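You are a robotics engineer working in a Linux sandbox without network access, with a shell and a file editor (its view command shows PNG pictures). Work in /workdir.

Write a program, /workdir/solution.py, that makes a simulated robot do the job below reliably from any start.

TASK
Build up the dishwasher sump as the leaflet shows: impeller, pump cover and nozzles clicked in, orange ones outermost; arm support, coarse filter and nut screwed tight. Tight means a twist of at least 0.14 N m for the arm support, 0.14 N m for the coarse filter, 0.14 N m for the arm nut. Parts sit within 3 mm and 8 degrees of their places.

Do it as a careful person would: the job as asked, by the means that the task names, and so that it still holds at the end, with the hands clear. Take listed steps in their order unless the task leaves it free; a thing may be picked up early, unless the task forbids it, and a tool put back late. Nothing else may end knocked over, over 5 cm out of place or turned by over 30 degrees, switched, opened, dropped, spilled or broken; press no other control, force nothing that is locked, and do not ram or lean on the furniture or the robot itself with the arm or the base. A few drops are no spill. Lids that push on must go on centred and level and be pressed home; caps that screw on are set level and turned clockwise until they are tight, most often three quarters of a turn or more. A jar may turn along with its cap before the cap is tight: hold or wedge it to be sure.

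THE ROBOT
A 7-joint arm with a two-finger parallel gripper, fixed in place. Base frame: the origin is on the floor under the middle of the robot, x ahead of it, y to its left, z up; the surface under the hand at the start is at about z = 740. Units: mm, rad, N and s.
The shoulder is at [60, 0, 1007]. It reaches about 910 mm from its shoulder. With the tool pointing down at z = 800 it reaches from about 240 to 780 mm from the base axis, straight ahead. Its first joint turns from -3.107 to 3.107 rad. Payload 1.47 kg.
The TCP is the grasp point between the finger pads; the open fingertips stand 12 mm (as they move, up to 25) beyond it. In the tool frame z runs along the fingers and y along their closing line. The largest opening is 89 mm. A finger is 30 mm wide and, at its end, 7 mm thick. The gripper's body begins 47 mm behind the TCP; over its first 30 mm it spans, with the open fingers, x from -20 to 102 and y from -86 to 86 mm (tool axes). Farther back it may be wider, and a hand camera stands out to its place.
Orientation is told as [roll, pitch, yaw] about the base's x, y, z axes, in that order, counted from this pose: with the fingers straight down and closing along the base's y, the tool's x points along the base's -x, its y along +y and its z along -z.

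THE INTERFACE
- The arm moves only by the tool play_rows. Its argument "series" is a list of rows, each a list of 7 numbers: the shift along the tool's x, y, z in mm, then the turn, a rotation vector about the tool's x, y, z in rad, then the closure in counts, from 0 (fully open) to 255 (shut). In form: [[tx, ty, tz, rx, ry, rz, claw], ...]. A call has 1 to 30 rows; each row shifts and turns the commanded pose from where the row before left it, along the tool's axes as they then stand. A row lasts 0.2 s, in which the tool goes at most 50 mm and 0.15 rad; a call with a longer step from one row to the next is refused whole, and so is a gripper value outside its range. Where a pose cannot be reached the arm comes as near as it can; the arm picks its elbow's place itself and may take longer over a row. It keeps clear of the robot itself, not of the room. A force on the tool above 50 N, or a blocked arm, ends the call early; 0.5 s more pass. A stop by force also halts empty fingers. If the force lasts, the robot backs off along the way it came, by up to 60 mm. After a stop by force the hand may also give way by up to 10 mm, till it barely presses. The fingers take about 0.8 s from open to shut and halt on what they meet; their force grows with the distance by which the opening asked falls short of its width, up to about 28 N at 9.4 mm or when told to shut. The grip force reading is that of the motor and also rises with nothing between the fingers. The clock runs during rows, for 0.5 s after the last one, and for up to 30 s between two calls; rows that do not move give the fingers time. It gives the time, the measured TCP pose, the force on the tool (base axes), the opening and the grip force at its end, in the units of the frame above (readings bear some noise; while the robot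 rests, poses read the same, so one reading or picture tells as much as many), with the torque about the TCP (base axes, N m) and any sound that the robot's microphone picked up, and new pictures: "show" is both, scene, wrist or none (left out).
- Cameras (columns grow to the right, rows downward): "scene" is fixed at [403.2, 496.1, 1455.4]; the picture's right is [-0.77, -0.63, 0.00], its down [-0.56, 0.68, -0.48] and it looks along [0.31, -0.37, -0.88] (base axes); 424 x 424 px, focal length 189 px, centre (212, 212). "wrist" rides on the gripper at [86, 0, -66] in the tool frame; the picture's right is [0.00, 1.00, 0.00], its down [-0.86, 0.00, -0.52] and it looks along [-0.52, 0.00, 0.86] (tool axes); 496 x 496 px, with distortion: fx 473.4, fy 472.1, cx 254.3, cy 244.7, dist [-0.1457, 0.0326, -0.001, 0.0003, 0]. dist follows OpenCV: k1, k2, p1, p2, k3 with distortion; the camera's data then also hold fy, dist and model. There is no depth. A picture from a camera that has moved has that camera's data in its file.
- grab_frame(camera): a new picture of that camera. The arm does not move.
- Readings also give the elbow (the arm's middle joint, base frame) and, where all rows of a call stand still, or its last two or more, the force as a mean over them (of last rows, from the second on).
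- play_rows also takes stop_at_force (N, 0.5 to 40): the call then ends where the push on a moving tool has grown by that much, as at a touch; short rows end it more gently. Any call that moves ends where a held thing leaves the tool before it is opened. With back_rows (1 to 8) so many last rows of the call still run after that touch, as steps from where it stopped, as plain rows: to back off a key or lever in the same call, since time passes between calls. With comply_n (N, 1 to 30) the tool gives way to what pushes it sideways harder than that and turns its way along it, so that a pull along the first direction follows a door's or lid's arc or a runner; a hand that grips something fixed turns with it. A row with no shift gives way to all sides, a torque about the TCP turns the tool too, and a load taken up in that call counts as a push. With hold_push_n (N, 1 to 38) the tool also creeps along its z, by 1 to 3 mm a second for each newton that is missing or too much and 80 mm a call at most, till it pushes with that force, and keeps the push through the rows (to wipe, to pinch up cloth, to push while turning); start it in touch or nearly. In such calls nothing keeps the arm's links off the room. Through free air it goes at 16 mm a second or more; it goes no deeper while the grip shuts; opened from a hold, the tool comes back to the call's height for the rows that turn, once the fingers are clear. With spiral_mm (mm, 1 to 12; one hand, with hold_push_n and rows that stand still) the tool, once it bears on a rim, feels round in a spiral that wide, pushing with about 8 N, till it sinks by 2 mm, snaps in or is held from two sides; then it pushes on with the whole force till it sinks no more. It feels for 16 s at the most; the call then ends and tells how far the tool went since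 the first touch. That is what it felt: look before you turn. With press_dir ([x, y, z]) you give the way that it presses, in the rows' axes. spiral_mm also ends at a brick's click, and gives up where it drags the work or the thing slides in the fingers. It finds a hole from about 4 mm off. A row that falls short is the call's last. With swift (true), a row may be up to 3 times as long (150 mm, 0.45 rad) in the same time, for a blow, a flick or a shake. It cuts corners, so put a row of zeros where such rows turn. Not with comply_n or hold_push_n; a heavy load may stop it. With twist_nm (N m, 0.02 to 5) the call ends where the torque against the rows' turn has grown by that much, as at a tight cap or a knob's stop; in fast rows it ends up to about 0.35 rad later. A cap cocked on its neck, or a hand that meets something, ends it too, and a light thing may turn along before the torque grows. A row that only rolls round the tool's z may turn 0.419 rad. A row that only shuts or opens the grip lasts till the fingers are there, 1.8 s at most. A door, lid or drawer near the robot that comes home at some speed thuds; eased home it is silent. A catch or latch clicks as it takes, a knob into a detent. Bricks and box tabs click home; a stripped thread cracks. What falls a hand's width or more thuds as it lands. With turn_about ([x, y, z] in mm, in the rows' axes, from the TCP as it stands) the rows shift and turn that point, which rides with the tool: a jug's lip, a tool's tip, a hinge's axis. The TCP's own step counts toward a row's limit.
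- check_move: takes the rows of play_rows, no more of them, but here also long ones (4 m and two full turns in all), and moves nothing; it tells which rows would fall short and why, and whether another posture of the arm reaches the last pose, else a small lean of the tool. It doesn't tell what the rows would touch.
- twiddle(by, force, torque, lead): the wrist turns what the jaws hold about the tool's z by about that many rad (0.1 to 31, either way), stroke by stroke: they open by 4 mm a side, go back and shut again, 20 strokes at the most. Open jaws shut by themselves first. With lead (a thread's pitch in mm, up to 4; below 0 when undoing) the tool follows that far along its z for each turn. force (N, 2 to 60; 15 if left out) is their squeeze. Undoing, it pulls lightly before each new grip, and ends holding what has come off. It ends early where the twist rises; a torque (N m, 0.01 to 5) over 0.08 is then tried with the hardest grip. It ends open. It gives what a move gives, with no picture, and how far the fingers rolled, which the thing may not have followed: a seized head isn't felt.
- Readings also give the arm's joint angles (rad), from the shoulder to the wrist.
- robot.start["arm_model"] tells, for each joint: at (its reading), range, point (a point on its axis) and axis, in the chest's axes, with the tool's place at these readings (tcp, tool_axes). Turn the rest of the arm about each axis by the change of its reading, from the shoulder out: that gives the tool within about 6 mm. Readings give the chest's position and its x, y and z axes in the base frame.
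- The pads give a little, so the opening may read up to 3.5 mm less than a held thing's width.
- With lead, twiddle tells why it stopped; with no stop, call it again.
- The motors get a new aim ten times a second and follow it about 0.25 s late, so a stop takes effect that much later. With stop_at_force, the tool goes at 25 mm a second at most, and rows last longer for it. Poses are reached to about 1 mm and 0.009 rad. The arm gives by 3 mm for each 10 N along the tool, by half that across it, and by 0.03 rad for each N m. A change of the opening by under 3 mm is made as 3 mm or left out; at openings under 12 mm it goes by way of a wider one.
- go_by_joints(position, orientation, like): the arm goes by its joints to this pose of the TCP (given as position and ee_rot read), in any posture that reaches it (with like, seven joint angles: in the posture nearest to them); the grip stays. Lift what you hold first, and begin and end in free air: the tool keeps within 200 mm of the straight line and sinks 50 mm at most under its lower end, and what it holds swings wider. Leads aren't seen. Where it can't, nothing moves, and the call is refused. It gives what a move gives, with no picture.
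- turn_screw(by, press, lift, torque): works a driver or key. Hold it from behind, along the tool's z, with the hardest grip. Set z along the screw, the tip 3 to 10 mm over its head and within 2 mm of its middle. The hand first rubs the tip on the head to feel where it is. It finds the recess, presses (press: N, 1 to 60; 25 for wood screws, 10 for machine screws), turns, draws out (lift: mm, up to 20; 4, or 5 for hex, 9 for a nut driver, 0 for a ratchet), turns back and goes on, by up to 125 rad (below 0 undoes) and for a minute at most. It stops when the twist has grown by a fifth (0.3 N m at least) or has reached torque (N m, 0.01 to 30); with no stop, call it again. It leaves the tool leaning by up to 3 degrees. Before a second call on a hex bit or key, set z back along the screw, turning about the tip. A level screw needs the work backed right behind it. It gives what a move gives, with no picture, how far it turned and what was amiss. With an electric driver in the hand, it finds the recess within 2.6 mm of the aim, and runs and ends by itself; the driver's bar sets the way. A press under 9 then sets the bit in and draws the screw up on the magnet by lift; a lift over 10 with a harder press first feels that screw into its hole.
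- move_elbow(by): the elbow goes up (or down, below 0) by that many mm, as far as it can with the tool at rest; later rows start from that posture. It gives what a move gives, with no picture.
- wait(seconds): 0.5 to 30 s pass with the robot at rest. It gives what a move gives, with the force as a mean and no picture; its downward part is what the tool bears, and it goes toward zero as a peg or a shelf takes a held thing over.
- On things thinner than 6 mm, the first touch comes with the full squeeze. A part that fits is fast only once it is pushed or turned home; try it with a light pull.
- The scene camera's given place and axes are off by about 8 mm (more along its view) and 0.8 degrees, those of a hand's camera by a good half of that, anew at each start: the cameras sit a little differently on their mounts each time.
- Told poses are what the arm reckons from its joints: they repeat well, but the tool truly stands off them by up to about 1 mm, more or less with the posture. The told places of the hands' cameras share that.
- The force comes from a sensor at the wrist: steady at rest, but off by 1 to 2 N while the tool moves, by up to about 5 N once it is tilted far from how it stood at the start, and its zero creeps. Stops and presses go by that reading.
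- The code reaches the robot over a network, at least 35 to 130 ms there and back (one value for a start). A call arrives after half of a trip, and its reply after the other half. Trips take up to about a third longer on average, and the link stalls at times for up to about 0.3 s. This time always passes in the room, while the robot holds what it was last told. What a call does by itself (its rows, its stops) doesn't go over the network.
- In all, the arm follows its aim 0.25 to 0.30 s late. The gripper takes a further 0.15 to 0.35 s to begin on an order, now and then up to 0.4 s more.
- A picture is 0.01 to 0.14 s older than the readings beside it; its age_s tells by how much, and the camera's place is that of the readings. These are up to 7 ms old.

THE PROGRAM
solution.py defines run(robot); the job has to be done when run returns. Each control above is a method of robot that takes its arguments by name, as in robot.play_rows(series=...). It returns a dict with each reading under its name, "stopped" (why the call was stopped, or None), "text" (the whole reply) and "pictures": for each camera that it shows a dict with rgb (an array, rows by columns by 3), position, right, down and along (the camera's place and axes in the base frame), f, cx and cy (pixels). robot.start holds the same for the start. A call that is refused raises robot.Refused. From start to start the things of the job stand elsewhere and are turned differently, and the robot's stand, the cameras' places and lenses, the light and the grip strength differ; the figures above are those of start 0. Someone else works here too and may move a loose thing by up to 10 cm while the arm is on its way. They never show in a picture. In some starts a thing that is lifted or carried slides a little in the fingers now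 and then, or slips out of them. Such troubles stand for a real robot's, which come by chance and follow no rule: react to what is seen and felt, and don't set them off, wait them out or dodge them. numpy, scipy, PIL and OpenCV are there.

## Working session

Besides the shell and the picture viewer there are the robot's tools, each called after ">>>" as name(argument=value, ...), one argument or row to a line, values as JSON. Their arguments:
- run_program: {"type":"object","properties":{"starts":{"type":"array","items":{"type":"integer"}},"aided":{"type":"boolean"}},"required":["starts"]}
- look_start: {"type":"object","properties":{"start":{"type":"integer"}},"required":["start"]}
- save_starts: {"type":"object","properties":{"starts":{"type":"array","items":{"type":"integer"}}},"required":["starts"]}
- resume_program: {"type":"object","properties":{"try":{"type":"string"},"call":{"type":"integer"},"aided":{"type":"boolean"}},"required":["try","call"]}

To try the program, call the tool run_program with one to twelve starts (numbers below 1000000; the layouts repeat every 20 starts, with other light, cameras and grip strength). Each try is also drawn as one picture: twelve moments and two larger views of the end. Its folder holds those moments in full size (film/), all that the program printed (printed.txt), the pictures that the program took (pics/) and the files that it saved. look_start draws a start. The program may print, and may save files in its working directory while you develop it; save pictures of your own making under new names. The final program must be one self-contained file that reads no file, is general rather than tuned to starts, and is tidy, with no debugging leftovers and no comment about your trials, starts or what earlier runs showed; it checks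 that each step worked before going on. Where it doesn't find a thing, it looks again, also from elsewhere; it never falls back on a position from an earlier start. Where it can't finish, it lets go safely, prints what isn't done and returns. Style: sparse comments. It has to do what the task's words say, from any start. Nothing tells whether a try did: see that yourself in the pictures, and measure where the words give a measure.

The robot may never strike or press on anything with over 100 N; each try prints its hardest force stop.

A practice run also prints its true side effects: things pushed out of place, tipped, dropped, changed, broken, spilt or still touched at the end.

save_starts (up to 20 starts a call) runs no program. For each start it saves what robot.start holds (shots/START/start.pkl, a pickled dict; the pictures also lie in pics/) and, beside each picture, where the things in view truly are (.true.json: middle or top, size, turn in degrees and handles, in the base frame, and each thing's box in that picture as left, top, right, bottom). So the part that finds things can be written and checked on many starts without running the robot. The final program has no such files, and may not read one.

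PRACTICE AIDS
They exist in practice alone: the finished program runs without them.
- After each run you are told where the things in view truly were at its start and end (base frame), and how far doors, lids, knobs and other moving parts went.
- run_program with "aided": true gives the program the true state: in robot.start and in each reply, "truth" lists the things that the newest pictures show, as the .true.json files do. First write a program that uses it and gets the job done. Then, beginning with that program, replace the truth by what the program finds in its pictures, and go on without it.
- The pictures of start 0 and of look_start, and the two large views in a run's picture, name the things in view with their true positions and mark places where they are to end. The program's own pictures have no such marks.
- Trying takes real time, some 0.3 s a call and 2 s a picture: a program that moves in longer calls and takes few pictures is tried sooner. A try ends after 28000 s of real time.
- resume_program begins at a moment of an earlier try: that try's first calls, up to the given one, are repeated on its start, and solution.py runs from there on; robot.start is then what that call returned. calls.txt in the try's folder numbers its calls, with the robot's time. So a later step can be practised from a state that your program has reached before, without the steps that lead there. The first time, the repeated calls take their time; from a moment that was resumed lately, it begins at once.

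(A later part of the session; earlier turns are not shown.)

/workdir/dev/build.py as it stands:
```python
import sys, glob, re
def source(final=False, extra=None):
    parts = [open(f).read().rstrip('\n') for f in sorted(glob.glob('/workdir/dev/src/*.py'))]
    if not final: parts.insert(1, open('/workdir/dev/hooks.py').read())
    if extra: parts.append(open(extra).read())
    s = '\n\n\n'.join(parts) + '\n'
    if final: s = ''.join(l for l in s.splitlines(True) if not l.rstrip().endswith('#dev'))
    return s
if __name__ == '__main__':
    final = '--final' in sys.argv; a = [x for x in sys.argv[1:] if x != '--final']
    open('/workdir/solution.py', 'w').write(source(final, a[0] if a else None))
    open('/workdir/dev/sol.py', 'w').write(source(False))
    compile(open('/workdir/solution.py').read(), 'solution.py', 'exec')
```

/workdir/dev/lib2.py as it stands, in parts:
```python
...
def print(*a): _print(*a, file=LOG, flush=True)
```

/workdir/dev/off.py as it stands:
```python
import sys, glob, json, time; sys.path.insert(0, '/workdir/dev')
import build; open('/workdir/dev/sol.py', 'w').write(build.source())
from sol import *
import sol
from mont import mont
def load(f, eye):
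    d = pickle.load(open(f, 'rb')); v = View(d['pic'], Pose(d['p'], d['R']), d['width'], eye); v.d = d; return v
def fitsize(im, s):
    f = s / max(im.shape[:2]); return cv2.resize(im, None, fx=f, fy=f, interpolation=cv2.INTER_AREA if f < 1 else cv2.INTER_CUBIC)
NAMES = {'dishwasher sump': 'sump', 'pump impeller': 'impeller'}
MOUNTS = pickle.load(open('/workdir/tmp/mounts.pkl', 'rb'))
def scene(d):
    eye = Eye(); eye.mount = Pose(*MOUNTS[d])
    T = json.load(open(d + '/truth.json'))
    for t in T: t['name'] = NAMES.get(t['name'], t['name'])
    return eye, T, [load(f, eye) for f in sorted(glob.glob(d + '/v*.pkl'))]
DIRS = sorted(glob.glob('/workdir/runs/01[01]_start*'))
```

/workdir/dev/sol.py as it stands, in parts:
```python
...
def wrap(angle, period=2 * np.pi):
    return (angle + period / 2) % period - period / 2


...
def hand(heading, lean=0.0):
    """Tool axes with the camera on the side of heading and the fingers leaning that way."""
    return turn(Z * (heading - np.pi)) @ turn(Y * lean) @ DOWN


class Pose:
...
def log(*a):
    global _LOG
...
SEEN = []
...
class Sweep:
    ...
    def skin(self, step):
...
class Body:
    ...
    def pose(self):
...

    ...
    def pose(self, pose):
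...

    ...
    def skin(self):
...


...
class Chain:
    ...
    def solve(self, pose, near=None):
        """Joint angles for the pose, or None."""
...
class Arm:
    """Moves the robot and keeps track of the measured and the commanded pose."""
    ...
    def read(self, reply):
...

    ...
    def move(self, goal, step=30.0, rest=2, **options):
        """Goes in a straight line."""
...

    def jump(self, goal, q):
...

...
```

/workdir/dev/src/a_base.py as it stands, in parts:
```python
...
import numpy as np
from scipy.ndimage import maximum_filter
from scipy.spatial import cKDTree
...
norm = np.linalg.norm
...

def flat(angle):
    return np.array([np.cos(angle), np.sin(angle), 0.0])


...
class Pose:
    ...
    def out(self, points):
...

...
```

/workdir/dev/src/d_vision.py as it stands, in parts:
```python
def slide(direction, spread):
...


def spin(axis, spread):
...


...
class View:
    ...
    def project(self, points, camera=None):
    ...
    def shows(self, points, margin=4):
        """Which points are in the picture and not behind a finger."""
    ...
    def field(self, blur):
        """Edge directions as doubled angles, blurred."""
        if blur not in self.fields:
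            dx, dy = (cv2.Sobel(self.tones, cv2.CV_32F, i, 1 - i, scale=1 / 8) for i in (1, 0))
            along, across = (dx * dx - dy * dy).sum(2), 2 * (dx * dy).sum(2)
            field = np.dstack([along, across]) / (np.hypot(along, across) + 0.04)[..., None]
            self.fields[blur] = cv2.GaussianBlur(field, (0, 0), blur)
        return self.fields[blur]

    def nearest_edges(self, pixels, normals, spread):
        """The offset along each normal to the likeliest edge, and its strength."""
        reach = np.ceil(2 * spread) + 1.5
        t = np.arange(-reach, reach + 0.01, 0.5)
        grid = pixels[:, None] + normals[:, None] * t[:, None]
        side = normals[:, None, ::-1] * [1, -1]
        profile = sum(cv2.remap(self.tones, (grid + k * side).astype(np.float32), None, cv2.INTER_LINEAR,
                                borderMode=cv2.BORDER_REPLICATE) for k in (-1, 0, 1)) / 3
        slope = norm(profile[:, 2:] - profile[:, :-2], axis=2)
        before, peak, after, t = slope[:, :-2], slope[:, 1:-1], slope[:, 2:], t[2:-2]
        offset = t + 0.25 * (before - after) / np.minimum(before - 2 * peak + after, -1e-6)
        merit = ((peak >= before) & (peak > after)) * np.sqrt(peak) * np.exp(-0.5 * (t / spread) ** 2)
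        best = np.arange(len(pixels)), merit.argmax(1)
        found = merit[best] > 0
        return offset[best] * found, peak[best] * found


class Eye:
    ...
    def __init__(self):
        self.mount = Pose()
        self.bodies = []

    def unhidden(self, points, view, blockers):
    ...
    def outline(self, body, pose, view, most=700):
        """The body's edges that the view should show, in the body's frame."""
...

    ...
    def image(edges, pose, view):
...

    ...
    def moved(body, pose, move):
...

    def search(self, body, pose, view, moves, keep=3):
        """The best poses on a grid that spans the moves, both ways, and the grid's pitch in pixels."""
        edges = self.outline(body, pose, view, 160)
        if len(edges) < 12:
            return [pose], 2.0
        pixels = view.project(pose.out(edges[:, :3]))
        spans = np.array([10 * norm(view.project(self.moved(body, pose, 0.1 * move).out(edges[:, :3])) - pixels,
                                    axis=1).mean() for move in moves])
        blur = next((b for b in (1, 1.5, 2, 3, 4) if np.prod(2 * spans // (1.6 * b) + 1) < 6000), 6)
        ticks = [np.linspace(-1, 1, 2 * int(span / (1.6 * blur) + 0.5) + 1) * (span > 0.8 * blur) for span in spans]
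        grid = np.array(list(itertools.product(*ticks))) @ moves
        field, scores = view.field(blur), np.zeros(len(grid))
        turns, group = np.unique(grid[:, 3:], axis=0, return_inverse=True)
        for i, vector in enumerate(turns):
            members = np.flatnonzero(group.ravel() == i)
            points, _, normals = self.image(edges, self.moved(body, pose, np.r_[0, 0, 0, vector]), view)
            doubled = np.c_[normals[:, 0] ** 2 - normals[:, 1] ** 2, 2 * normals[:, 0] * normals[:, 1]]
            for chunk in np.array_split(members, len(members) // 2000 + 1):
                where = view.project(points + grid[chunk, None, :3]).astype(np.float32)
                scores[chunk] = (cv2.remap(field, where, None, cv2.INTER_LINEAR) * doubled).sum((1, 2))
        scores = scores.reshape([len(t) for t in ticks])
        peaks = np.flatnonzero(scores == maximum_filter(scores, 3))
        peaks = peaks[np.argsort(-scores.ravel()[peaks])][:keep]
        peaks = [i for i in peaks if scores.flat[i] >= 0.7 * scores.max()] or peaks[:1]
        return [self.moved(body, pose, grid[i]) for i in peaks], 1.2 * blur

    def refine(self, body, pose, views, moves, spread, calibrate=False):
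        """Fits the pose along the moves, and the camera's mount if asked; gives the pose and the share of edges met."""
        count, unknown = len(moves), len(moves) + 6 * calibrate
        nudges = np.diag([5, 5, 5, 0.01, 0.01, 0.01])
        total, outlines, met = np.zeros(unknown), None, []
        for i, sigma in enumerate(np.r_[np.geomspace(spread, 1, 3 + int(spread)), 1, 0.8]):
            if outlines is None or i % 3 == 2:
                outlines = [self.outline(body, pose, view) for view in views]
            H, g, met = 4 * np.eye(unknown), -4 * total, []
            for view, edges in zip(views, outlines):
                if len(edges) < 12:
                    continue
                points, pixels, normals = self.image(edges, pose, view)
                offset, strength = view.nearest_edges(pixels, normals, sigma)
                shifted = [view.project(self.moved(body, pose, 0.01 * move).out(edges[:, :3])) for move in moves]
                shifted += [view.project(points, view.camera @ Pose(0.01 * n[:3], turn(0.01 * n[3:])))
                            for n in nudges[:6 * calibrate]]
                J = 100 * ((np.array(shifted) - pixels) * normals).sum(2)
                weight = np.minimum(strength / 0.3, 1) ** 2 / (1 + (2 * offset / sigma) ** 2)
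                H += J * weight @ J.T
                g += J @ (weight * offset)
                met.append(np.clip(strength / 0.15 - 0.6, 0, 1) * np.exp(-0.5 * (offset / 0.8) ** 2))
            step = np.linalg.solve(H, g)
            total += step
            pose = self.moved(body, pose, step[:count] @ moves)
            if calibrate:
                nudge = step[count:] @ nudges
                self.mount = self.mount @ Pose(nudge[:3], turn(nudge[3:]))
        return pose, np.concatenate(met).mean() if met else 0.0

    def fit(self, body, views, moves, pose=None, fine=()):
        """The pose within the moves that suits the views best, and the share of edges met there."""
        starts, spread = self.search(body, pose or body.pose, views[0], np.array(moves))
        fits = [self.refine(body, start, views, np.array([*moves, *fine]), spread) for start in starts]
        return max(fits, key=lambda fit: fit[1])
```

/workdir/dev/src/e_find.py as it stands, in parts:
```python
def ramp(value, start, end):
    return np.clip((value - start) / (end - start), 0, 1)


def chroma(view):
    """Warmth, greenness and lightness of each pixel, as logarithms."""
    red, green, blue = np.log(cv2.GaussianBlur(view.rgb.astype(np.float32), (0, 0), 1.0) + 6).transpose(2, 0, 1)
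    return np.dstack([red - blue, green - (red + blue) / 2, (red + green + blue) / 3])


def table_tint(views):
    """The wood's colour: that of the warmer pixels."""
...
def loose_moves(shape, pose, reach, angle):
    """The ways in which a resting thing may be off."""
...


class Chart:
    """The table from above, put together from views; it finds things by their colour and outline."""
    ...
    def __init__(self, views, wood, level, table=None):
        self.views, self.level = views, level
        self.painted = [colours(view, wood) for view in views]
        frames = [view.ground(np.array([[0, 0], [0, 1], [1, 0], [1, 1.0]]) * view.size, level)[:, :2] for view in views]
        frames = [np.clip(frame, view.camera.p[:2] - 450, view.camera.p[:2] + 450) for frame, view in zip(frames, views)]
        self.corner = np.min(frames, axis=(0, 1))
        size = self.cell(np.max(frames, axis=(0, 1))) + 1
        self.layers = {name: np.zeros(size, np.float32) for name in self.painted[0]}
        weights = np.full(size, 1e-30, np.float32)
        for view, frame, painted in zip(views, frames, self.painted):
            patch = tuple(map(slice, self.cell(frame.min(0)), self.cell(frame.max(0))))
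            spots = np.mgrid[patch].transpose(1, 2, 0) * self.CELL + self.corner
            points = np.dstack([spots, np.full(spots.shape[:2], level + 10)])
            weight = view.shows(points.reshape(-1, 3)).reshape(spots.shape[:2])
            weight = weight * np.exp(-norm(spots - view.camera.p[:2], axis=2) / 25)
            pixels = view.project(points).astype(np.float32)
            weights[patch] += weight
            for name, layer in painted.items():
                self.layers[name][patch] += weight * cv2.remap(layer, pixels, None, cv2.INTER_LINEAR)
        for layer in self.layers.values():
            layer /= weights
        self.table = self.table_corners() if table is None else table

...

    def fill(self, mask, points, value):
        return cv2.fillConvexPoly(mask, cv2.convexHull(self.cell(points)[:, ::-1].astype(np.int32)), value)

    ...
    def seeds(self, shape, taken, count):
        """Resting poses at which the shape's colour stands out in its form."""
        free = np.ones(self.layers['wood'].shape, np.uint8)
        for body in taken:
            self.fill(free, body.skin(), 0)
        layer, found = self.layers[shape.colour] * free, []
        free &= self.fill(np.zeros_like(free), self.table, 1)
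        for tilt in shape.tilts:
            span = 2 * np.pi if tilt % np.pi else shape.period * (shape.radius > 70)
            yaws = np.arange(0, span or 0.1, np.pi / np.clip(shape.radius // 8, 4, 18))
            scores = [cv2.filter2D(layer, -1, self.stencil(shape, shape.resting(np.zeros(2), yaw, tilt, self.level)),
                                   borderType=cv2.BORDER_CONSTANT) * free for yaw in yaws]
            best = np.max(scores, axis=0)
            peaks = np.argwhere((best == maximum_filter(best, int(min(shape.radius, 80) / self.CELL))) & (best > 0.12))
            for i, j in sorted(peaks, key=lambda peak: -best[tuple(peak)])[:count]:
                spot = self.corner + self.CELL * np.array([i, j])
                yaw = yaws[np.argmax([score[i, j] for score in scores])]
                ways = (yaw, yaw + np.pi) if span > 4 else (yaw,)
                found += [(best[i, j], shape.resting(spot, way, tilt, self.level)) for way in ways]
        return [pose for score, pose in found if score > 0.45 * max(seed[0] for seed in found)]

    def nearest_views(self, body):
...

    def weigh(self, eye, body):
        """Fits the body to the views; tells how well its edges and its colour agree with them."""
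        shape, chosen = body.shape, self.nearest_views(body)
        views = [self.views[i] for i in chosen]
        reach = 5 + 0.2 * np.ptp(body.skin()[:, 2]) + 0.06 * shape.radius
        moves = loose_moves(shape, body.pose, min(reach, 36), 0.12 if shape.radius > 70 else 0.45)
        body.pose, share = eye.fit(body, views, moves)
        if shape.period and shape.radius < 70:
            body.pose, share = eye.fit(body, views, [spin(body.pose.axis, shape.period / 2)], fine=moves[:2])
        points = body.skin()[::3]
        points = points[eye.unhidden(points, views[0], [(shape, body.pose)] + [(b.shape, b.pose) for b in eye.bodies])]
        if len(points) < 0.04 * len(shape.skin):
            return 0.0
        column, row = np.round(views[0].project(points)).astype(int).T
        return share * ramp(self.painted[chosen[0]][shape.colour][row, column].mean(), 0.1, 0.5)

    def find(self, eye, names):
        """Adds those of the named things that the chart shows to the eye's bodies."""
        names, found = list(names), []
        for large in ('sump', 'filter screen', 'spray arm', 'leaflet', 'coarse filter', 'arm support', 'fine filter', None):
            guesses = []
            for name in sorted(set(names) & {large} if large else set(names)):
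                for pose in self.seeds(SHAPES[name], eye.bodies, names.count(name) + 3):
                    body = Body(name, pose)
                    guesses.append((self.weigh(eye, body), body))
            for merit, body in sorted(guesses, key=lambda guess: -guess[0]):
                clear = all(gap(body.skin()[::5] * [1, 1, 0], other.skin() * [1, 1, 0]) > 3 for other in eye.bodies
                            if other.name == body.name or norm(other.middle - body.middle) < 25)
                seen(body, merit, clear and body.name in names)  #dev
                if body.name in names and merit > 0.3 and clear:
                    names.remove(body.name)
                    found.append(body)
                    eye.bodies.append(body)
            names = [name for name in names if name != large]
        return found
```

View /workdir/tmp/a.png

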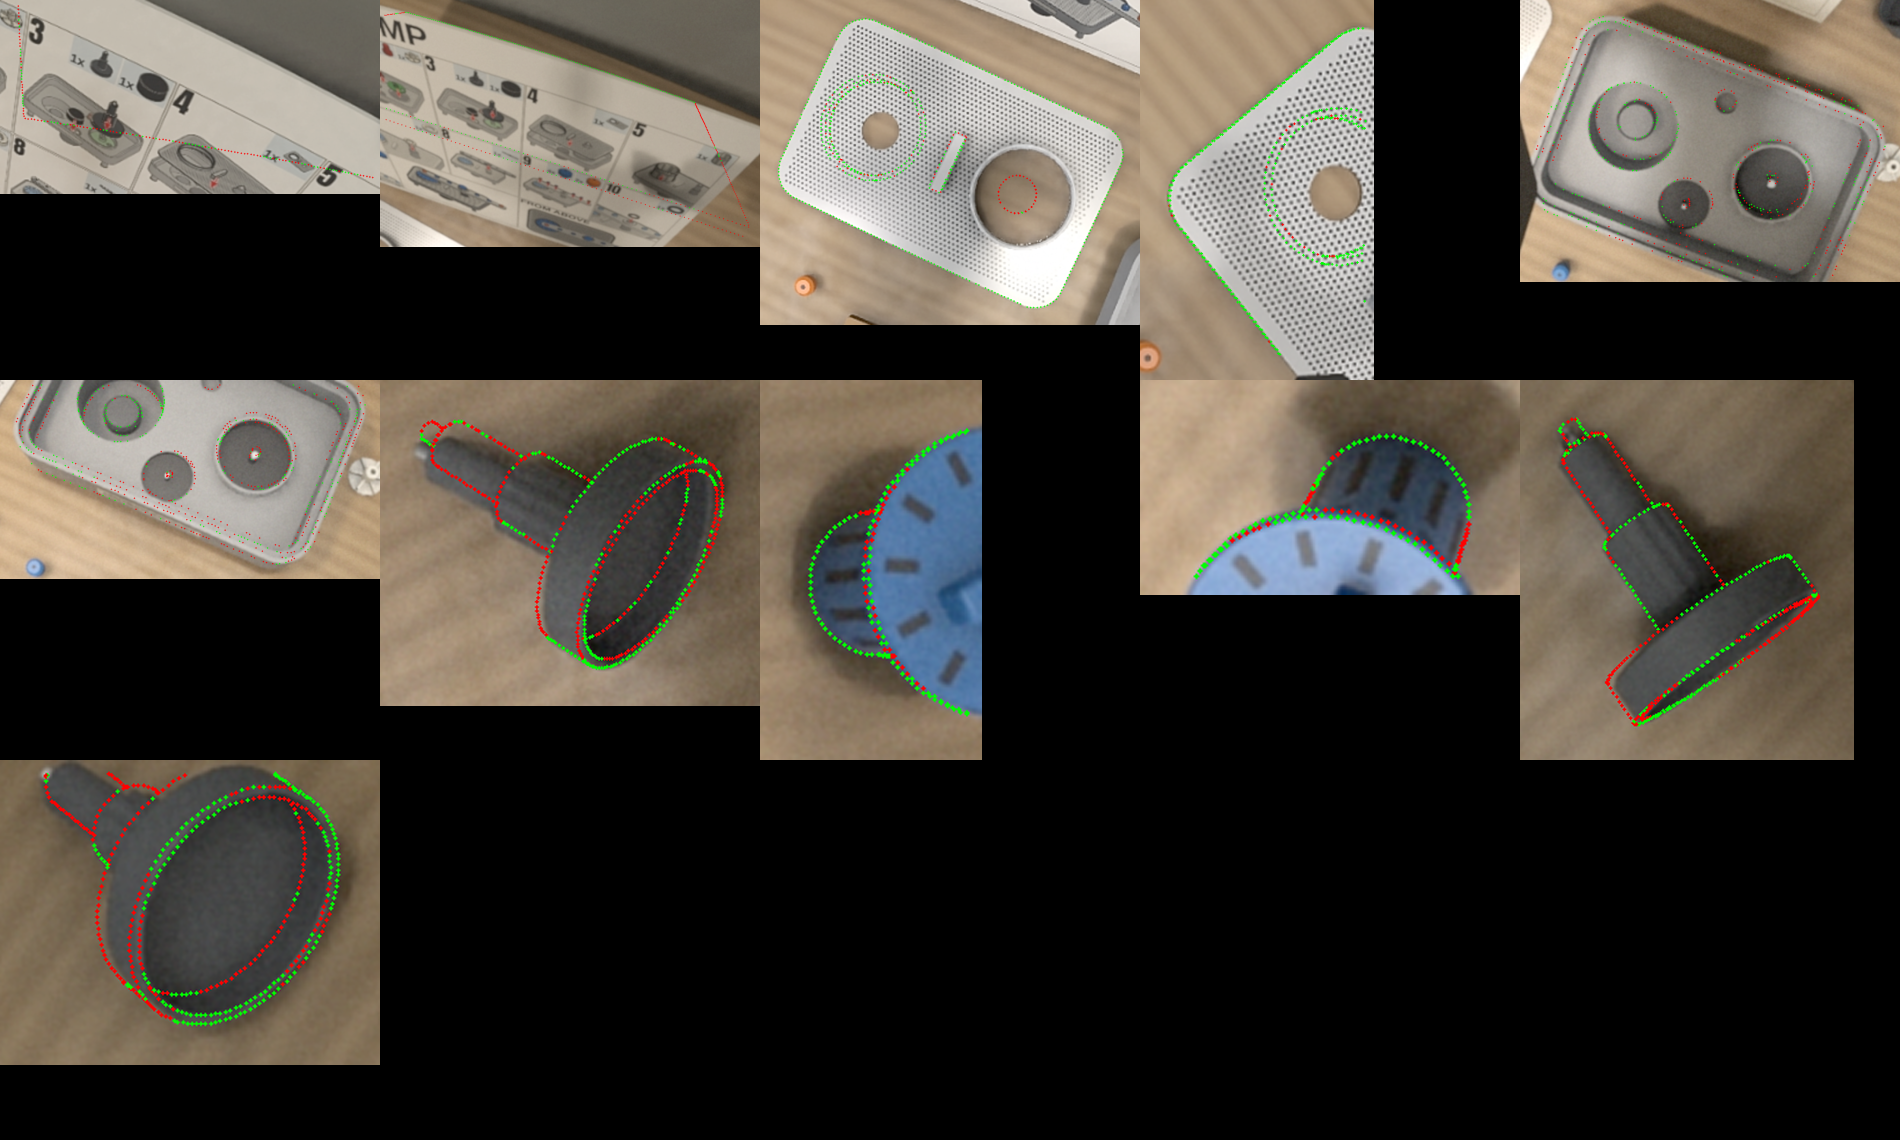

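```bash
cd /workdir/dev; python3 - <<'E'
p='src/a_base.py'; s=open(p).read()
s=s.replace("import maximum_filter","import distance_transform_edt, maximum_filter")
s=s.replace('''def flat(angle):''','''def ramp(value, start, end):
    return np.clip((value - start) / (end - start), 0, 1)


def flat(angle):''')
open(p,'w').write(s)
p='src/e_find.py'; s=open(p).read()
s=s[s.index("def chroma"):]
s=s.replace('''        for layer in self.layers.values():
            layer /= weights
''','''        self.seen = weights > 1e-25
        nearest = tuple(distance_transform_edt(~self.seen, return_distances=False, return_indices=True))
        self.layers = {name: (layer / weights)[nearest] for name, layer in self.layers.items()}
        self.layers['wood'] *= self.seen
''')
s=s.replace("free &= self.fill(np.zeros_like(free), self.table, 1)","free &= self.fill(np.zeros_like(free), self.table, 1) & self.seen")
s=s.replace("BORDER_CONSTANT","BORDER_REPLICATE")
s=s.replace("share * ramp(self.painted[chosen[0]][shape.colour][row, column].mean(), 0.1, 0.5)","share * np.sqrt(ramp(self.painted[chosen[0]][shape.colour][row, column].mean(), 0.15, 1))")
open(p,'w').write(s)
p='src/d_vision.py'; s=open(p).read()
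s=s.replace('''        """Edge directions as doubled angles, blurred."""''','''        """Edge directions as doubled angles, and edge strength, blurred."""''')
s=s.replace('''            field = np.dstack([along, across]) / (np.hypot(along, across) + 0.04)[..., None]
''','''            strength = np.hypot(along, across)
            field = np.dstack([along, across, strength]) / (strength + 0.04)[..., None]
''')
s=s.replace('''    def nearest_edges(''','''    def agreement(self, pixels, normals, blur):
        """How much edge runs across the normals at these pixels, and how much there is in all."""
        field = cv2.remap(self.field(blur), pixels.astype(np.float32), None, cv2.INTER_LINEAR)
        nx, ny = normals.T
        return field[..., 0] * (nx * nx - ny * ny) + field[..., 1] * 2 * nx * ny, field[..., 2]

    def nearest_edges(''')
a=s.index("    def search"); b=s.index("    def refine")
s=s[:a]+'''    def search(self, body, pose, view, moves, keep=3):
        """The best poses on a grid that spans the moves, both ways; coarse grids are searched again more finely."""
        edges = self.outline(body, pose, view, 160)
        if len(edges) < 12:
            return [pose]
        pixels = view.project(pose.out(edges[:, :3]))
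        spans = np.array([10 * norm(view.project(self.moved(body, pose, 0.1 * move).out(edges[:, :3])) - pixels,
                                    axis=1).mean() for move in moves])
        blur = next((b for b in (1, 1.5, 2, 3, 4) if np.prod(2 * spans // (1.6 * b) + 1) < 2000 * keep), 6)
        ticks = [np.linspace(-1, 1, 2 * int(span / (1.6 * blur) + 0.5) + 1) * (span > 0.8 * blur) for span in spans]
        grid = np.array(list(itertools.product(*ticks))) @ moves
        scores = np.zeros(len(grid))
        turns, group = np.unique(grid[:, 3:], axis=0, return_inverse=True)
        for i, vector in enumerate(turns):
            members = np.flatnonzero(group.ravel() == i)
            points, _, normals = self.image(edges, self.moved(body, pose, np.r_[0, 0, 0, vector]), view)
            for chunk in np.array_split(members, len(members) // 2000 + 1):
                scores[chunk] = view.agreement(view.project(points + grid[chunk, None, :3]), normals, blur)[0].sum(1)
        scores = scores.reshape([len(t) for t in ticks])
        peaks = np.flatnonzero(scores == maximum_filter(scores, 3))
        peaks = peaks[np.argsort(-scores.ravel()[peaks])][:keep]
        poses = [self.moved(body, pose, grid[i]) for i in peaks if i == peaks[0] or scores.flat[i] > 0.7 * scores.max()]
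        if blur > 1.5 and keep > 1:
            finer = moves * np.minimum(2.6 * blur / spans, 1)[:, None]
            poses = [self.search(body, near, view, finer, 1)[0] for near in poses]
        return poses

'''+s[b:]
s=s.replace('''                met.append(np.clip(strength / 0.15 - 0.6, 0, 1) * np.exp(-0.5 * (offset / 0.8) ** 2))
''','''                along, everything = view.agreement(pixels[None], normals, 2)
                met.append(ramp(strength, 0.09, 0.24) * np.exp(-0.5 * (offset / 0.8) ** 2)
                           * ramp(along[0] / (everything[0] + 0.01), 0.0, 0.4))
''')
s=s.replace('''        starts, spread = self.search(body, pose or body.pose, views[0], np.array(moves))
        fits = [self.refine(body, start, views, np.array([*moves, *fine]), spread) for start in starts]
''','''        starts = self.search(body, pose or body.pose, views[0], np.array(moves))
        fits = [self.refine(body, start, views, np.array([*moves, *fine]), 2.5) for start in starts]
''')
open(p,'w').write(s)
E
python3 t7.py
```

```text
20 21 1.1 15.5s [] low [' nozzle 0.43', 'arm nut 0.55', 'support 0.57'] false ['leaflet 0.79', 'leaflet 0.53', ' nozzle 0.34']
21 21 1.1 14.4s [] low ['ng ring 0.48', 'arm nut 0.50', ' filter 0.51'] false ['leaflet 0.53', 'leaflet 0.44', ' filter 0.41']
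22 21 1.0 14.9s [] low ['support 0.44', ' filter 0.55', 'k valve 0.56'] false ['leaflet 0.72', 'leaflet 0.56', ' nozzle 0.39']
23 21 1.1 13.3s [] low [' nozzle 0.53', ' nozzle 0.54', ' filter 0.54'] false ['leaflet 0.70', ' nozzle 0.37', ' nozzle 0.37']
24 21 1.0 12.7s [] low ['support 0.51', ' nozzle 0.54', 'ng ring 0.54'] false ['leaflet 0.55', 'leaflet 0.47', ' nozzle 0.46']
25 21 0.9 12.6s [] low [' nozzle 0.48', 'support 0.49', ' nozzle 0.58'] false [' filter 0.38', ' nozzle 0.37', ' nozzle 0.35']
26 21 0.9 14.4s [] low ['support 0.53', ' washer 0.56', 'arm nut 0.60'] false [' nozzle 0.35', ' nozzle 0.32', 'ray arm 0.30']
27 21 0.9 12.2s ['OFF blue nozzle [533.0, 450.0, 748.0] e3 y0 t0'] low [' nozzle 0.44', 'support 0.48', ' nozzle 0.51'] false [' nozzle 0.52', ' nozzle 0.47', ' nozzle 0.47']
28 21 0.9 13.2s [] low ['p cover 0.45', ' nozzle 0.48', ' nozzle 0.48'] false ['leaflet 0.38', ' screen 0.33', 'leaflet 0.31']
29 21 1.0 15.5s ['OFF blue nozzle [235.0, 395.0, 748.0] e1 y0 t0'] low [' nozzle 0.46', ' nozzle 0.46', 'k valve 0.47'] false [' nozzle 0.34', ' nozzle 0.30', ' nozzle 0.29']
30 21 1.0 14.0s [] low [' washer 0.48', 'support 0.49', 'ng ring 0.51'] false ['leaflet 0.56', ' nozzle 0.37', ' screen 0.37']
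31 21 0.9 14.8s [] low ['support 0.46', ' nozzle 0.52', ' nozzle 0.56'] false [' nozzle 0.36', ' nozzle 0.36', ' nozzle 0.35']
32 21 0.9 12.9s [] low [' filter 0.47', 'support 0.53', 'mpeller 0.55'] false [' nozzle 0.54', ' nozzle 0.45', ' nozzle 0.42']
33 21 0.9 13.9s [] low [' washer 0.39', ' nozzle 0.43', ' nozzle 0.45'] false ['leaflet 0.66', ' nozzle 0.38', ' filter 0.37']
34 21 0.9 13.5s [] low ['support 0.44', 'k valve 0.53', ' filter 0.54'] false ['leaflet 0.62', 'leaflet 0.41', 'ng ring 0.37']
35 21 0.9 14.8s [] low ['support 0.54', ' filter 0.56', ' washer 0.58'] false [' screen 0.51', ' nozzle 0.46', ' nozzle 0.45']
36 21 1.1 13.3s [] low [' nozzle 0.51', 'support 0.54', 'k valve 0.55'] false [' nozzle 0.37', 'ng ring 0.34', 'leaflet 0.32']
37 21 0.9 13.9s ['OFF arm support [703.0, -288.0, 765.0] e5 y0 t111', 'OFF coarse filter [378.0, -312.0, 791.0] e1 y83 t0'] low ['support 0.32', ' nozzle 0.55', ' filter 0.55'] false [' nozzle 0.41', ' nozzle 0.39', ' nozzle 0.39']
38 21 1.0 14.9s [] low ['support 0.46', 'ng ring 0.47', 'mpeller 0.56'] false [' nozzle 0.38', ' screen 0.33', ' nozzle 0.32']
39 21 1.0 14.5s ['OFF leaflet [790.0, 238.0, 873.0] e862 y0 t60'] low ['mpeller 0.43', 'ng ring 0.44', 'arm nut 0.51'] false ['leaflet 0.69', 'leaflet 0.47', ' washer 0.41']
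```

```bash
cd /workdir/dev; python3 - <<'E'
p='src/e_find.py'; s=open(p).read()
a=s.index("    def weigh"); b=s.index("    def find")
s=s[:a]+'''    def weigh(self, eye, body):
        """Fits the body to the views; tells how well its edges and its colour agree with them."""
        shape, chosen = body.shape, self.nearest_views(body)[:2 if eye.calibrated else 1]
        views = [self.views[i] for i in chosen]
        reach = min(5 + 0.2 * np.ptp(body.skin()[:, 2]) + 0.06 * shape.radius, 36)
        moves = loose_moves(shape, body.pose, reach, 25 / shape.radius)
        body.pose, share = eye.fit(body, views, moves, fine=[] if eye.calibrated else [slide(Z, 15)])
        if shape.period and shape.radius < 70:
            body.pose, share = eye.fit(body, views, [spin(body.pose.axis, shape.period / 2)], fine=moves[:2])
        points = body.skin()[::3]
        shown = np.any([view.shows(points) for view in views], axis=0).mean()
        placed = np.mean([self.inset(point) > 0 for point in points[::len(points) // 40]])
        points = points[eye.unhidden(points, views[0], [(shape, body.pose)] + [(b.shape, b.pose) for b in eye.bodies])]
        if len(points) < 0.02 * len(shape.skin):
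            return 0.0
        column, row = np.round(views[0].project(points)).astype(int).T
        colour = self.painted[chosen[0]][shape.colour][row, column].mean()
        return share * placed * np.sqrt(ramp(colour, 0.15, 1) * ramp(shown, 0, 0.7))

'''+s[b:]
s=s.replace('''    def fill(self''','''    def inset(self, point):
        """How far the point is inside the table's edge."""
        return cv2.pointPolygonTest(np.float32(self.table), (float(point[0]), float(point[1])), True)

    def fill(self''')
open(p,'w').write(s)
p='src/d_vision.py'; s=open(p).read()
s=s.replace("        self.mount = Pose()\n","        self.mount, self.calibrated = Pose(), False\n")
open(p,'w').write(s)
p='off.py'; s=open(p).read()
s=s.replace("eye.mount = Pose(*MOUNTS[d])","eye.mount = Pose(*MOUNTS[d]); eye.calibrated = True")
open(p,'w').write(s)
E
cat > t10.py <<'E'
from off import *
for d in DIRS:
    eye, T, V = scene(d); eye.mount = Pose(); eye.calibrated = False; sol.SEEN.clear(); t0=time.time()
    B = Chart(V, table_tint(V), 740).find(eye, ['sump']); t = [t for t in T if t['name'] == 'sump'][0]
    print(d[-2:], B[0].middle - t['centre'], '%.0f' % np.degrees(wrap(B[0].pose.yaw - np.radians(t['yaw']))), np.sort([m for _, m, _ in sol.SEEN])[::-1][:3], '%.1f'%(time.time()-t0))
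E
cat > x_near.py <<'E'
def run(robot):
    arm = Arm(robot); ch = arm.chain; ch.FOLD = 3.4
    log(ch.limits)
    def go(pose):
        q = ch.solve(pose)
        if q is None: return 'noik'
        try: arm.jump(pose, q)
        except Trouble as t: return 'REFUSED %s' % q
        return 'ok %s %.2f' % (q, np.abs(arm.q - q).max())
    arm.move(arm.pose + Z * max(0, 1050 - arm.pose.p[2]), 45)
    for b in (0, -0.5, -1.0, 1.0):
        go(Pose(ch.base + 300 * flat(b) + Z * 1000, hand(b)))
        for r in (270, 235, 205):
            for z in (1000, 920, 860, 800):
                if r == 270 and z < 900: continue
                for h in (0, 1.57):
                    log('T', b, r, z, h, go(Pose(ch.base + r * flat(b) + Z * z, hand(b + h))))
        go(Pose(ch.base + 270 * flat(b) + Z * 900, hand(b)))
E
cd ..; python3 dev/build.py dev/x_near.py; cd dev; python3 t10.py & python3 t7.py | cut -c1-200; wait
```

```text
20 [-3.54 11.77 -4.93] 1 [0.83 0.57 0.23] 5.0
21 [  0.4  -11.47  -5.02] 1 [0.89 0.61 0.19] 4.3
22 [-16.73  -5.48   2.09] -7 [0.32 0.26 0.21] 3.5
23 [-1.12 -1.74 -7.26] 1 [0.87 0.45 0.19] 4.4
24 [-4.45  7.52 -3.27] 0 [0.77 0.54 0.19] 5.2
25 [ 0.68 -0.41  0.66] -0 [0.84 0.61 0.22] 4.5
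26 [-4.46  6.73  5.09] 0 [0.78 0.28 0.21] 4.0
27 [ 0.15  6.19 -1.79] -0 [0.77 0.28 0.21] 3.7
28 [-1.38  2.32 -0.04] 0 [0.82 0.62 0.19] 4.7
29 [-8.04 -0.31 -7.07] 1 [0.83 0.36 0.21] 4.3
30 [-2.4  -2.12  0.05] 0 [0.73 0.48 0.21] 3.8
31 [-3.37  3.94 -3.3 ] -0 [0.57 0.44 0.22] 3.4
32 [-0.51  0.41  4.34] 0 [0.87 0.6  0.2 ] 3.7
33 [ 7.58 -2.38  1.34] -0 [0.75 0.53 0.17] 3.4
34 [0.61 6.57 7.2 ] 0 [0.8  0.27 0.15] 3.3
35 [-1.27 -0.44 -7.43] -0 [0.89 0.52 0.19] 3.6
36 [-2.69  0.08 -4.8 ] 0 [0.83 0.4  0.14] 3.8
37 [ 6.66  0.72 -5.92] -0 [0.88 0.49 0.22] 3.4
38 [-0.83  4.9  -6.45] 0 [0.88 0.6  0.15] 3.3
39 [-1.12 -0.88  1.67] -1 [0.84 0.58 0.22] 3.5
20 21 2.4 16.4s [] low [' nozzle 0.43', 'arm nut 0.55', 'ng ring 0.57'] false [' nozzle 0.32', ' nozzle 0.32', ' nozzle 0.31']
21 21 1.0 14.7s [] low ['ng ring 0.48', 'arm nut 0.50', ' filter 0.51'] false [' nozzle 0.36', ' nozzle 0.35', ' nozzle 0.31']
22 21 1.4 15.0s [] low ['support 0.50', ' filter 0.55', 'k valve 0.56'] false [' nozzle 0.45', ' nozzle 0.44', ' nozzle 0.41']
23 21 1.5 14.8s [] low [' nozzle 0.53', ' nozzle 0.54', ' filter 0.54'] false [' nozzle 0.37', ' nozzle 0.30', ' screen 0.30']
24 21 1.0 14.4s [] low ['support 0.51', ' nozzle 0.54', 'ng ring 0.54'] false [' nozzle 0.46', ' nozzle 0.45', ' nozzle 0.44']
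25 21 0.8 12.8s [] low [' nozzle 0.48', 'support 0.50', ' nozzle 0.58'] false [' nozzle 0.37', ' nozzle 0.36', ' nozzle 0.34']
26 21 0.8 13.9s [] low ['support 0.52', ' washer 0.56', 'arm nut 0.60'] false [' nozzle 0.35', ' nozzle 0.35', ' nozzle 0.35']
27 21 0.9 13.5s ['OFF blue nozzle [533.0, 450.0, 748.0] e3 y0 t0'] low [' nozzle 0.44', 'support 0.47', ' nozzle 0.51'] false [' nozzle 0.52', ' nozzle 0.47', ' nozzle 0.47']
28 21 1.0 14.0s [] low ['p cover 0.45', ' nozzle 0.48', ' nozzle 0.48'] false ['ng ring 0.31', ' screen 0.30', ' screen 0.28']
29 21 0.9 15.3s ['OFF blue nozzle [235.0, 395.0, 748.0] e1 y0 t0'] low [' nozzle 0.46', ' nozzle 0.46', 'k valve 0.47'] false [' nozzle 0.35', ' nozzle 0.30', ' nozzle 0.29']
30 21 0.9 15.9s [] low [' washer 0.48', 'ng ring 0.51', ' nozzle 0.52'] false [' nozzle 0.37', ' nozzle 0.35', ' nozzle 0.35']
31 21 1.0 16.1s [] low ['support 0.45', 'mpeller 0.50', ' nozzle 0.52'] false [' nozzle 0.36', ' nozzle 0.36', ' nozzle 0.35']
32 21 0.8 13.0s [] low [' filter 0.48', 'support 0.54', 'mpeller 0.55'] false [' nozzle 0.54', ' nozzle 0.45', ' nozzle 0.44']
33 21 0.9 14.9s [] low [' washer 0.39', ' nozzle 0.43', ' nozzle 0.45'] false [' nozzle 0.38', ' nozzle 0.35', 'leaflet 0.30']
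34 21 0.9 14.6s [] low ['support 0.47', 'k valve 0.53', ' nozzle 0.54'] false ['ng ring 0.37', ' nozzle 0.37', ' nozzle 0.35']
35 21 0.9 13.5s [] low ['support 0.54', ' filter 0.56', ' washer 0.58'] false [' nozzle 0.46', ' nozzle 0.45', ' nozzle 0.45']
36 21 0.9 12.7s [] low [' nozzle 0.51', 'support 0.54', 'k valve 0.55'] false [' nozzle 0.37', 'ng ring 0.34', ' nozzle 0.31']
37 21 0.9 13.5s ['OFF coarse filter [378.0, -312.0, 791.0] e1 y69 t0'] low [' filter 0.43', 'support 0.46', ' nozzle 0.55'] false [' nozzle 0.39', ' nozzle 0.39', ' nozzle 0.37']
38 21 1.0 14.9s [] low ['support 0.46', 'ng ring 0.47', 'mpeller 0.56'] false [' nozzle 0.38', ' nozzle 0.36', ' nozzle 0.33']
39 21 0.8 13.5s ['OFF blue nozzle [415.0, 314.0, 749.0] e152 y0 t0'] low ['p cover 0.43', 'mpeller 0.43', 'ng ring 0.44'] false [' nozzle 0.52', ' nozzle 0.33', ' nozzle 0.32']
```

>>> run_program(
  starts=[7],
  aided=true,
)

```text
start 7: the program ran to its end; ended at 143 s after 81 calls; force stops 0; side effects: none; picture: runs/012_start7/film.png
truly, at the start (base frame, mm): dishwasher sump middle [650.0, 100.0, 776.0], turned -90.0 degrees; diverter disc middle [704.0, -125.0, 748.0], turned 75.0 degrees; filter screen middle [674.0, 391.0, 748.0], turned -91.0 degrees; fine filter middle [481.0, -202.0, 783.0], turned 143.0 degrees; bearing ring middle [527.0, 487.0, 745.0], turned -53.0 degrees; spray arm middle [485.0, 100.0, 750.0], turned -90.0 degrees; thrust washer middle [573.0, 639.0, 744.0], turned 40.0 degrees; pump impeller middle [697.0, -269.0, 749.0], turned -115.0 degrees; pump cover middle [423.0, -56.0, 752.0], turned -176.0 degrees; arm support middle [893.0, 39.0, 765.0], turned 39.0 degrees; coarse filter middle [548.0, -414.0, 774.0], turned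 -110.0 degrees; orange nozzle middle [423.0, 454.0, 749.0], turned 29.0 degrees; blue nozzle middle [420.0, 515.0, 749.0], turned -22.0 degrees; blue nozzle middle [425.0, 402.0, 749.0], turned 60.0 degrees; blue nozzle middle [533.0, 450.0, 748.0], turned -175.0 degrees; blue nozzle middle [422.0, 615.0, 749.0], turned 81.0 degrees
truly, at the end (base frame, mm): dishwasher sump middle [650.0, 100.0, 776.0], turned -90.0 degrees; diverter disc middle [704.0, -125.0, 748.0], turned 75.0 degrees; filter screen middle [674.0, 391.0, 748.0], turned -91.0 degrees; fine filter middle [481.0, -202.0, 783.0], turned 143.0 degrees; spray arm middle [485.0, 100.0, 750.0], turned -90.0 degrees; pump impeller middle [697.0, -269.0, 749.0], turned -115.0 degrees; pump cover middle [423.0, -56.0, 752.0], turned -176.0 degrees; arm support middle [893.0, 39.0, 765.0], turned 39.0 degrees; coarse filter middle [548.0, -414.0, 774.0], turned -110.0 degrees; nozzle holder middle [510.0, 359.0, 745.0], turned -79.0 degrees
```

```bash
cd /workdir; head -8 runs/012_start7/log.txt; grep ' T ' runs/012_start7/log.txt | grep -v '   \.' | cut -d']' -f2- | awk '{ if ($6=="ok") printf "%s/%s/%s/%s ok; ", $2,$3,$4,$5; else print "\n" $0}'
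```

```text
[0 0] [[-2.97  2.97]
 [-1.94  1.98]
 [-2.97  2.97]
 [ 0.03  3.08]
 [-2.97  2.97]
 [-1.58  3.03]
 [-2.97  2.97]]
[1 1]    . play_ {'series': 3} p [277.4, 378.8, 1098.5] F [0. 0. 0.] T [0.01, 0.0, 0.0] w 88.8  
0/270/1000/0 ok; 0/270/1000/1.57 ok; 0/270/920/0 ok; 0/270/920/1.57 ok; 0/235/1000/0 ok; 0/235/1000/1.57 ok; 0/235/920/0 ok; 0/235/920/1.57 ok; 0/235/860/0 ok; 0/235/860/1.57 ok; 0/235/800/0 ok; 0/235/800/1.57 ok; 0/205/1000/0 ok; 0/205/1000/1.57 ok; 0/205/920/0 ok; 0/205/920/1.57 ok; 0/205/860/0 ok; 0/205/860/1.57 ok; 
 T 0 205 800 0 noik

 T 0 205 800 1.57 noik
-0.5/270/1000/0 ok; -0.5/270/1000/1.57 ok; -0.5/270/920/0 ok; -0.5/270/920/1.57 ok; 
 T -0.5 235 1000 0 REFUSED [-0.5  -0.88  0.    2.64  0.    1.38  0.  ]

 T -0.5 235 1000 1.57 REFUSED [-0.5  -0.88  0.    2.64  0.    1.38 -1.57]

 T -0.5 235 920 0 REFUSED [-0.5  -0.84  0.    2.85  0.    1.14  0.  ]

 T -0.5 235 920 1.57 REFUSED [-0.5  -0.85  0.    2.85  0.    1.14 -1.57]
-0.5/235/860/0 ok; 
 T -0.5 235 860 1.57 REFUSED [-0.5  -0.73  0.    2.98  0.    0.9  -1.57]
-0.5/235/800/0 ok; -0.5/235/800/1.57 ok; 
 T -0.5 205 1000 0 REFUSED [-0.5  -1.01  0.    2.69  0.    1.46  0.  ]

 T -0.5 205 1000 1.57 REFUSED [-0.5  -1.01  0.    2.69  0.    1.46 -1.57]

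 T -0.5 205 920 0 REFUSED [-0.5  -1.01  0.    2.92  0.    1.23  0.  ]

 T -0.5 205 920 1.57 REFUSED [-0.5  -1.01  0.    2.92  0.    1.23 -1.57]

 T -0.5 205 860 0 REFUSED [-0.5  -0.92  0.    3.06  0.    1.    0.  ]

 T -0.5 205 860 1.57 REFUSED [-0.5  -0.92  0.    3.06  0.    1.   -1.57]

 T -0.5 205 800 0 noik

 T -0.5 205 800 1.57 noik
-1.0/270/1000/0 ok; -1.0/270/1000/1.57 ok; -1.0/270/920/0 ok; -1.0/270/920/1.57 ok; 
 T -1.0 235 1000 0 REFUSED [-1.   -0.88  0.    2.64  0.    1.38  0.  ]

 T -1.0 235 1000 1.57 REFUSED [-1.   -0.88  0.    2.64  0.    1.38 -1.57]

 T -1.0 235 920 0 REFUSED [-1.   -0.84  0.    2.85  0.    1.14  0.  ]

 T -1.0 235 920 1.57 REFUSED [-1.   -0.85  0.    2.85  0.    1.14 -1.57]
-1.0/235/860/0 ok; -1.0/235/860/1.57 ok; -1.0/235/800/0 ok; -1.0/235/800/1.57 ok; 
 T -1.0 205 1000 0 REFUSED [-1.   -1.01  0.    2.69  0.    1.46  0.  ]

 T -1.0 205 1000 1.57 REFUSED [-1.   -1.01  0.    2.69  0.    1.46 -1.57]

 T -1.0 205 920 0 REFUSED [-1.   -1.01  0.    2.92  0.    1.23  0.  ]

 T -1.0 205 920 1.57 REFUSED [-1.   -1.01  0.    2.92  0.    1.23 -1.57]

 T -1.0 205 860 0 REFUSED [-1.   -0.92  0.    3.06  0.    1.    0.  ]

 T -1.0 205 860 1.57 REFUSED [-1.   -0.92  0.    3.06  0.    1.   -1.57]

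 T -1.0 205 800 0 noik

 T -1.0 205 800 1.57 noik
1.0/270/1000/0 ok; 1.0/270/1000/1.57 ok; 1.0/270/920/0 ok; 1.0/270/920/1.57 ok; 1.0/235/1000/0 ok; 1.0/235/1000/1.57 ok; 1.0/235/920/0 ok; 1.0/235/920/1.57 ok; 1.0/235/860/0 ok; 1.0/235/860/1.57 ok; 1.0/235/800/0 ok; 1.0/235/800/1.57 ok; 1.0/205/1000/0 ok; 1.0/205/1000/1.57 ok; 1.0/205/920/0 ok; 1.0/205/920/1.57 ok; 1.0/205/860/0 ok; 1.0/205/860/1.57 ok; 
 T 1.0 205 800 0 noik

 T 1.0 205 800 1.57 noik
```

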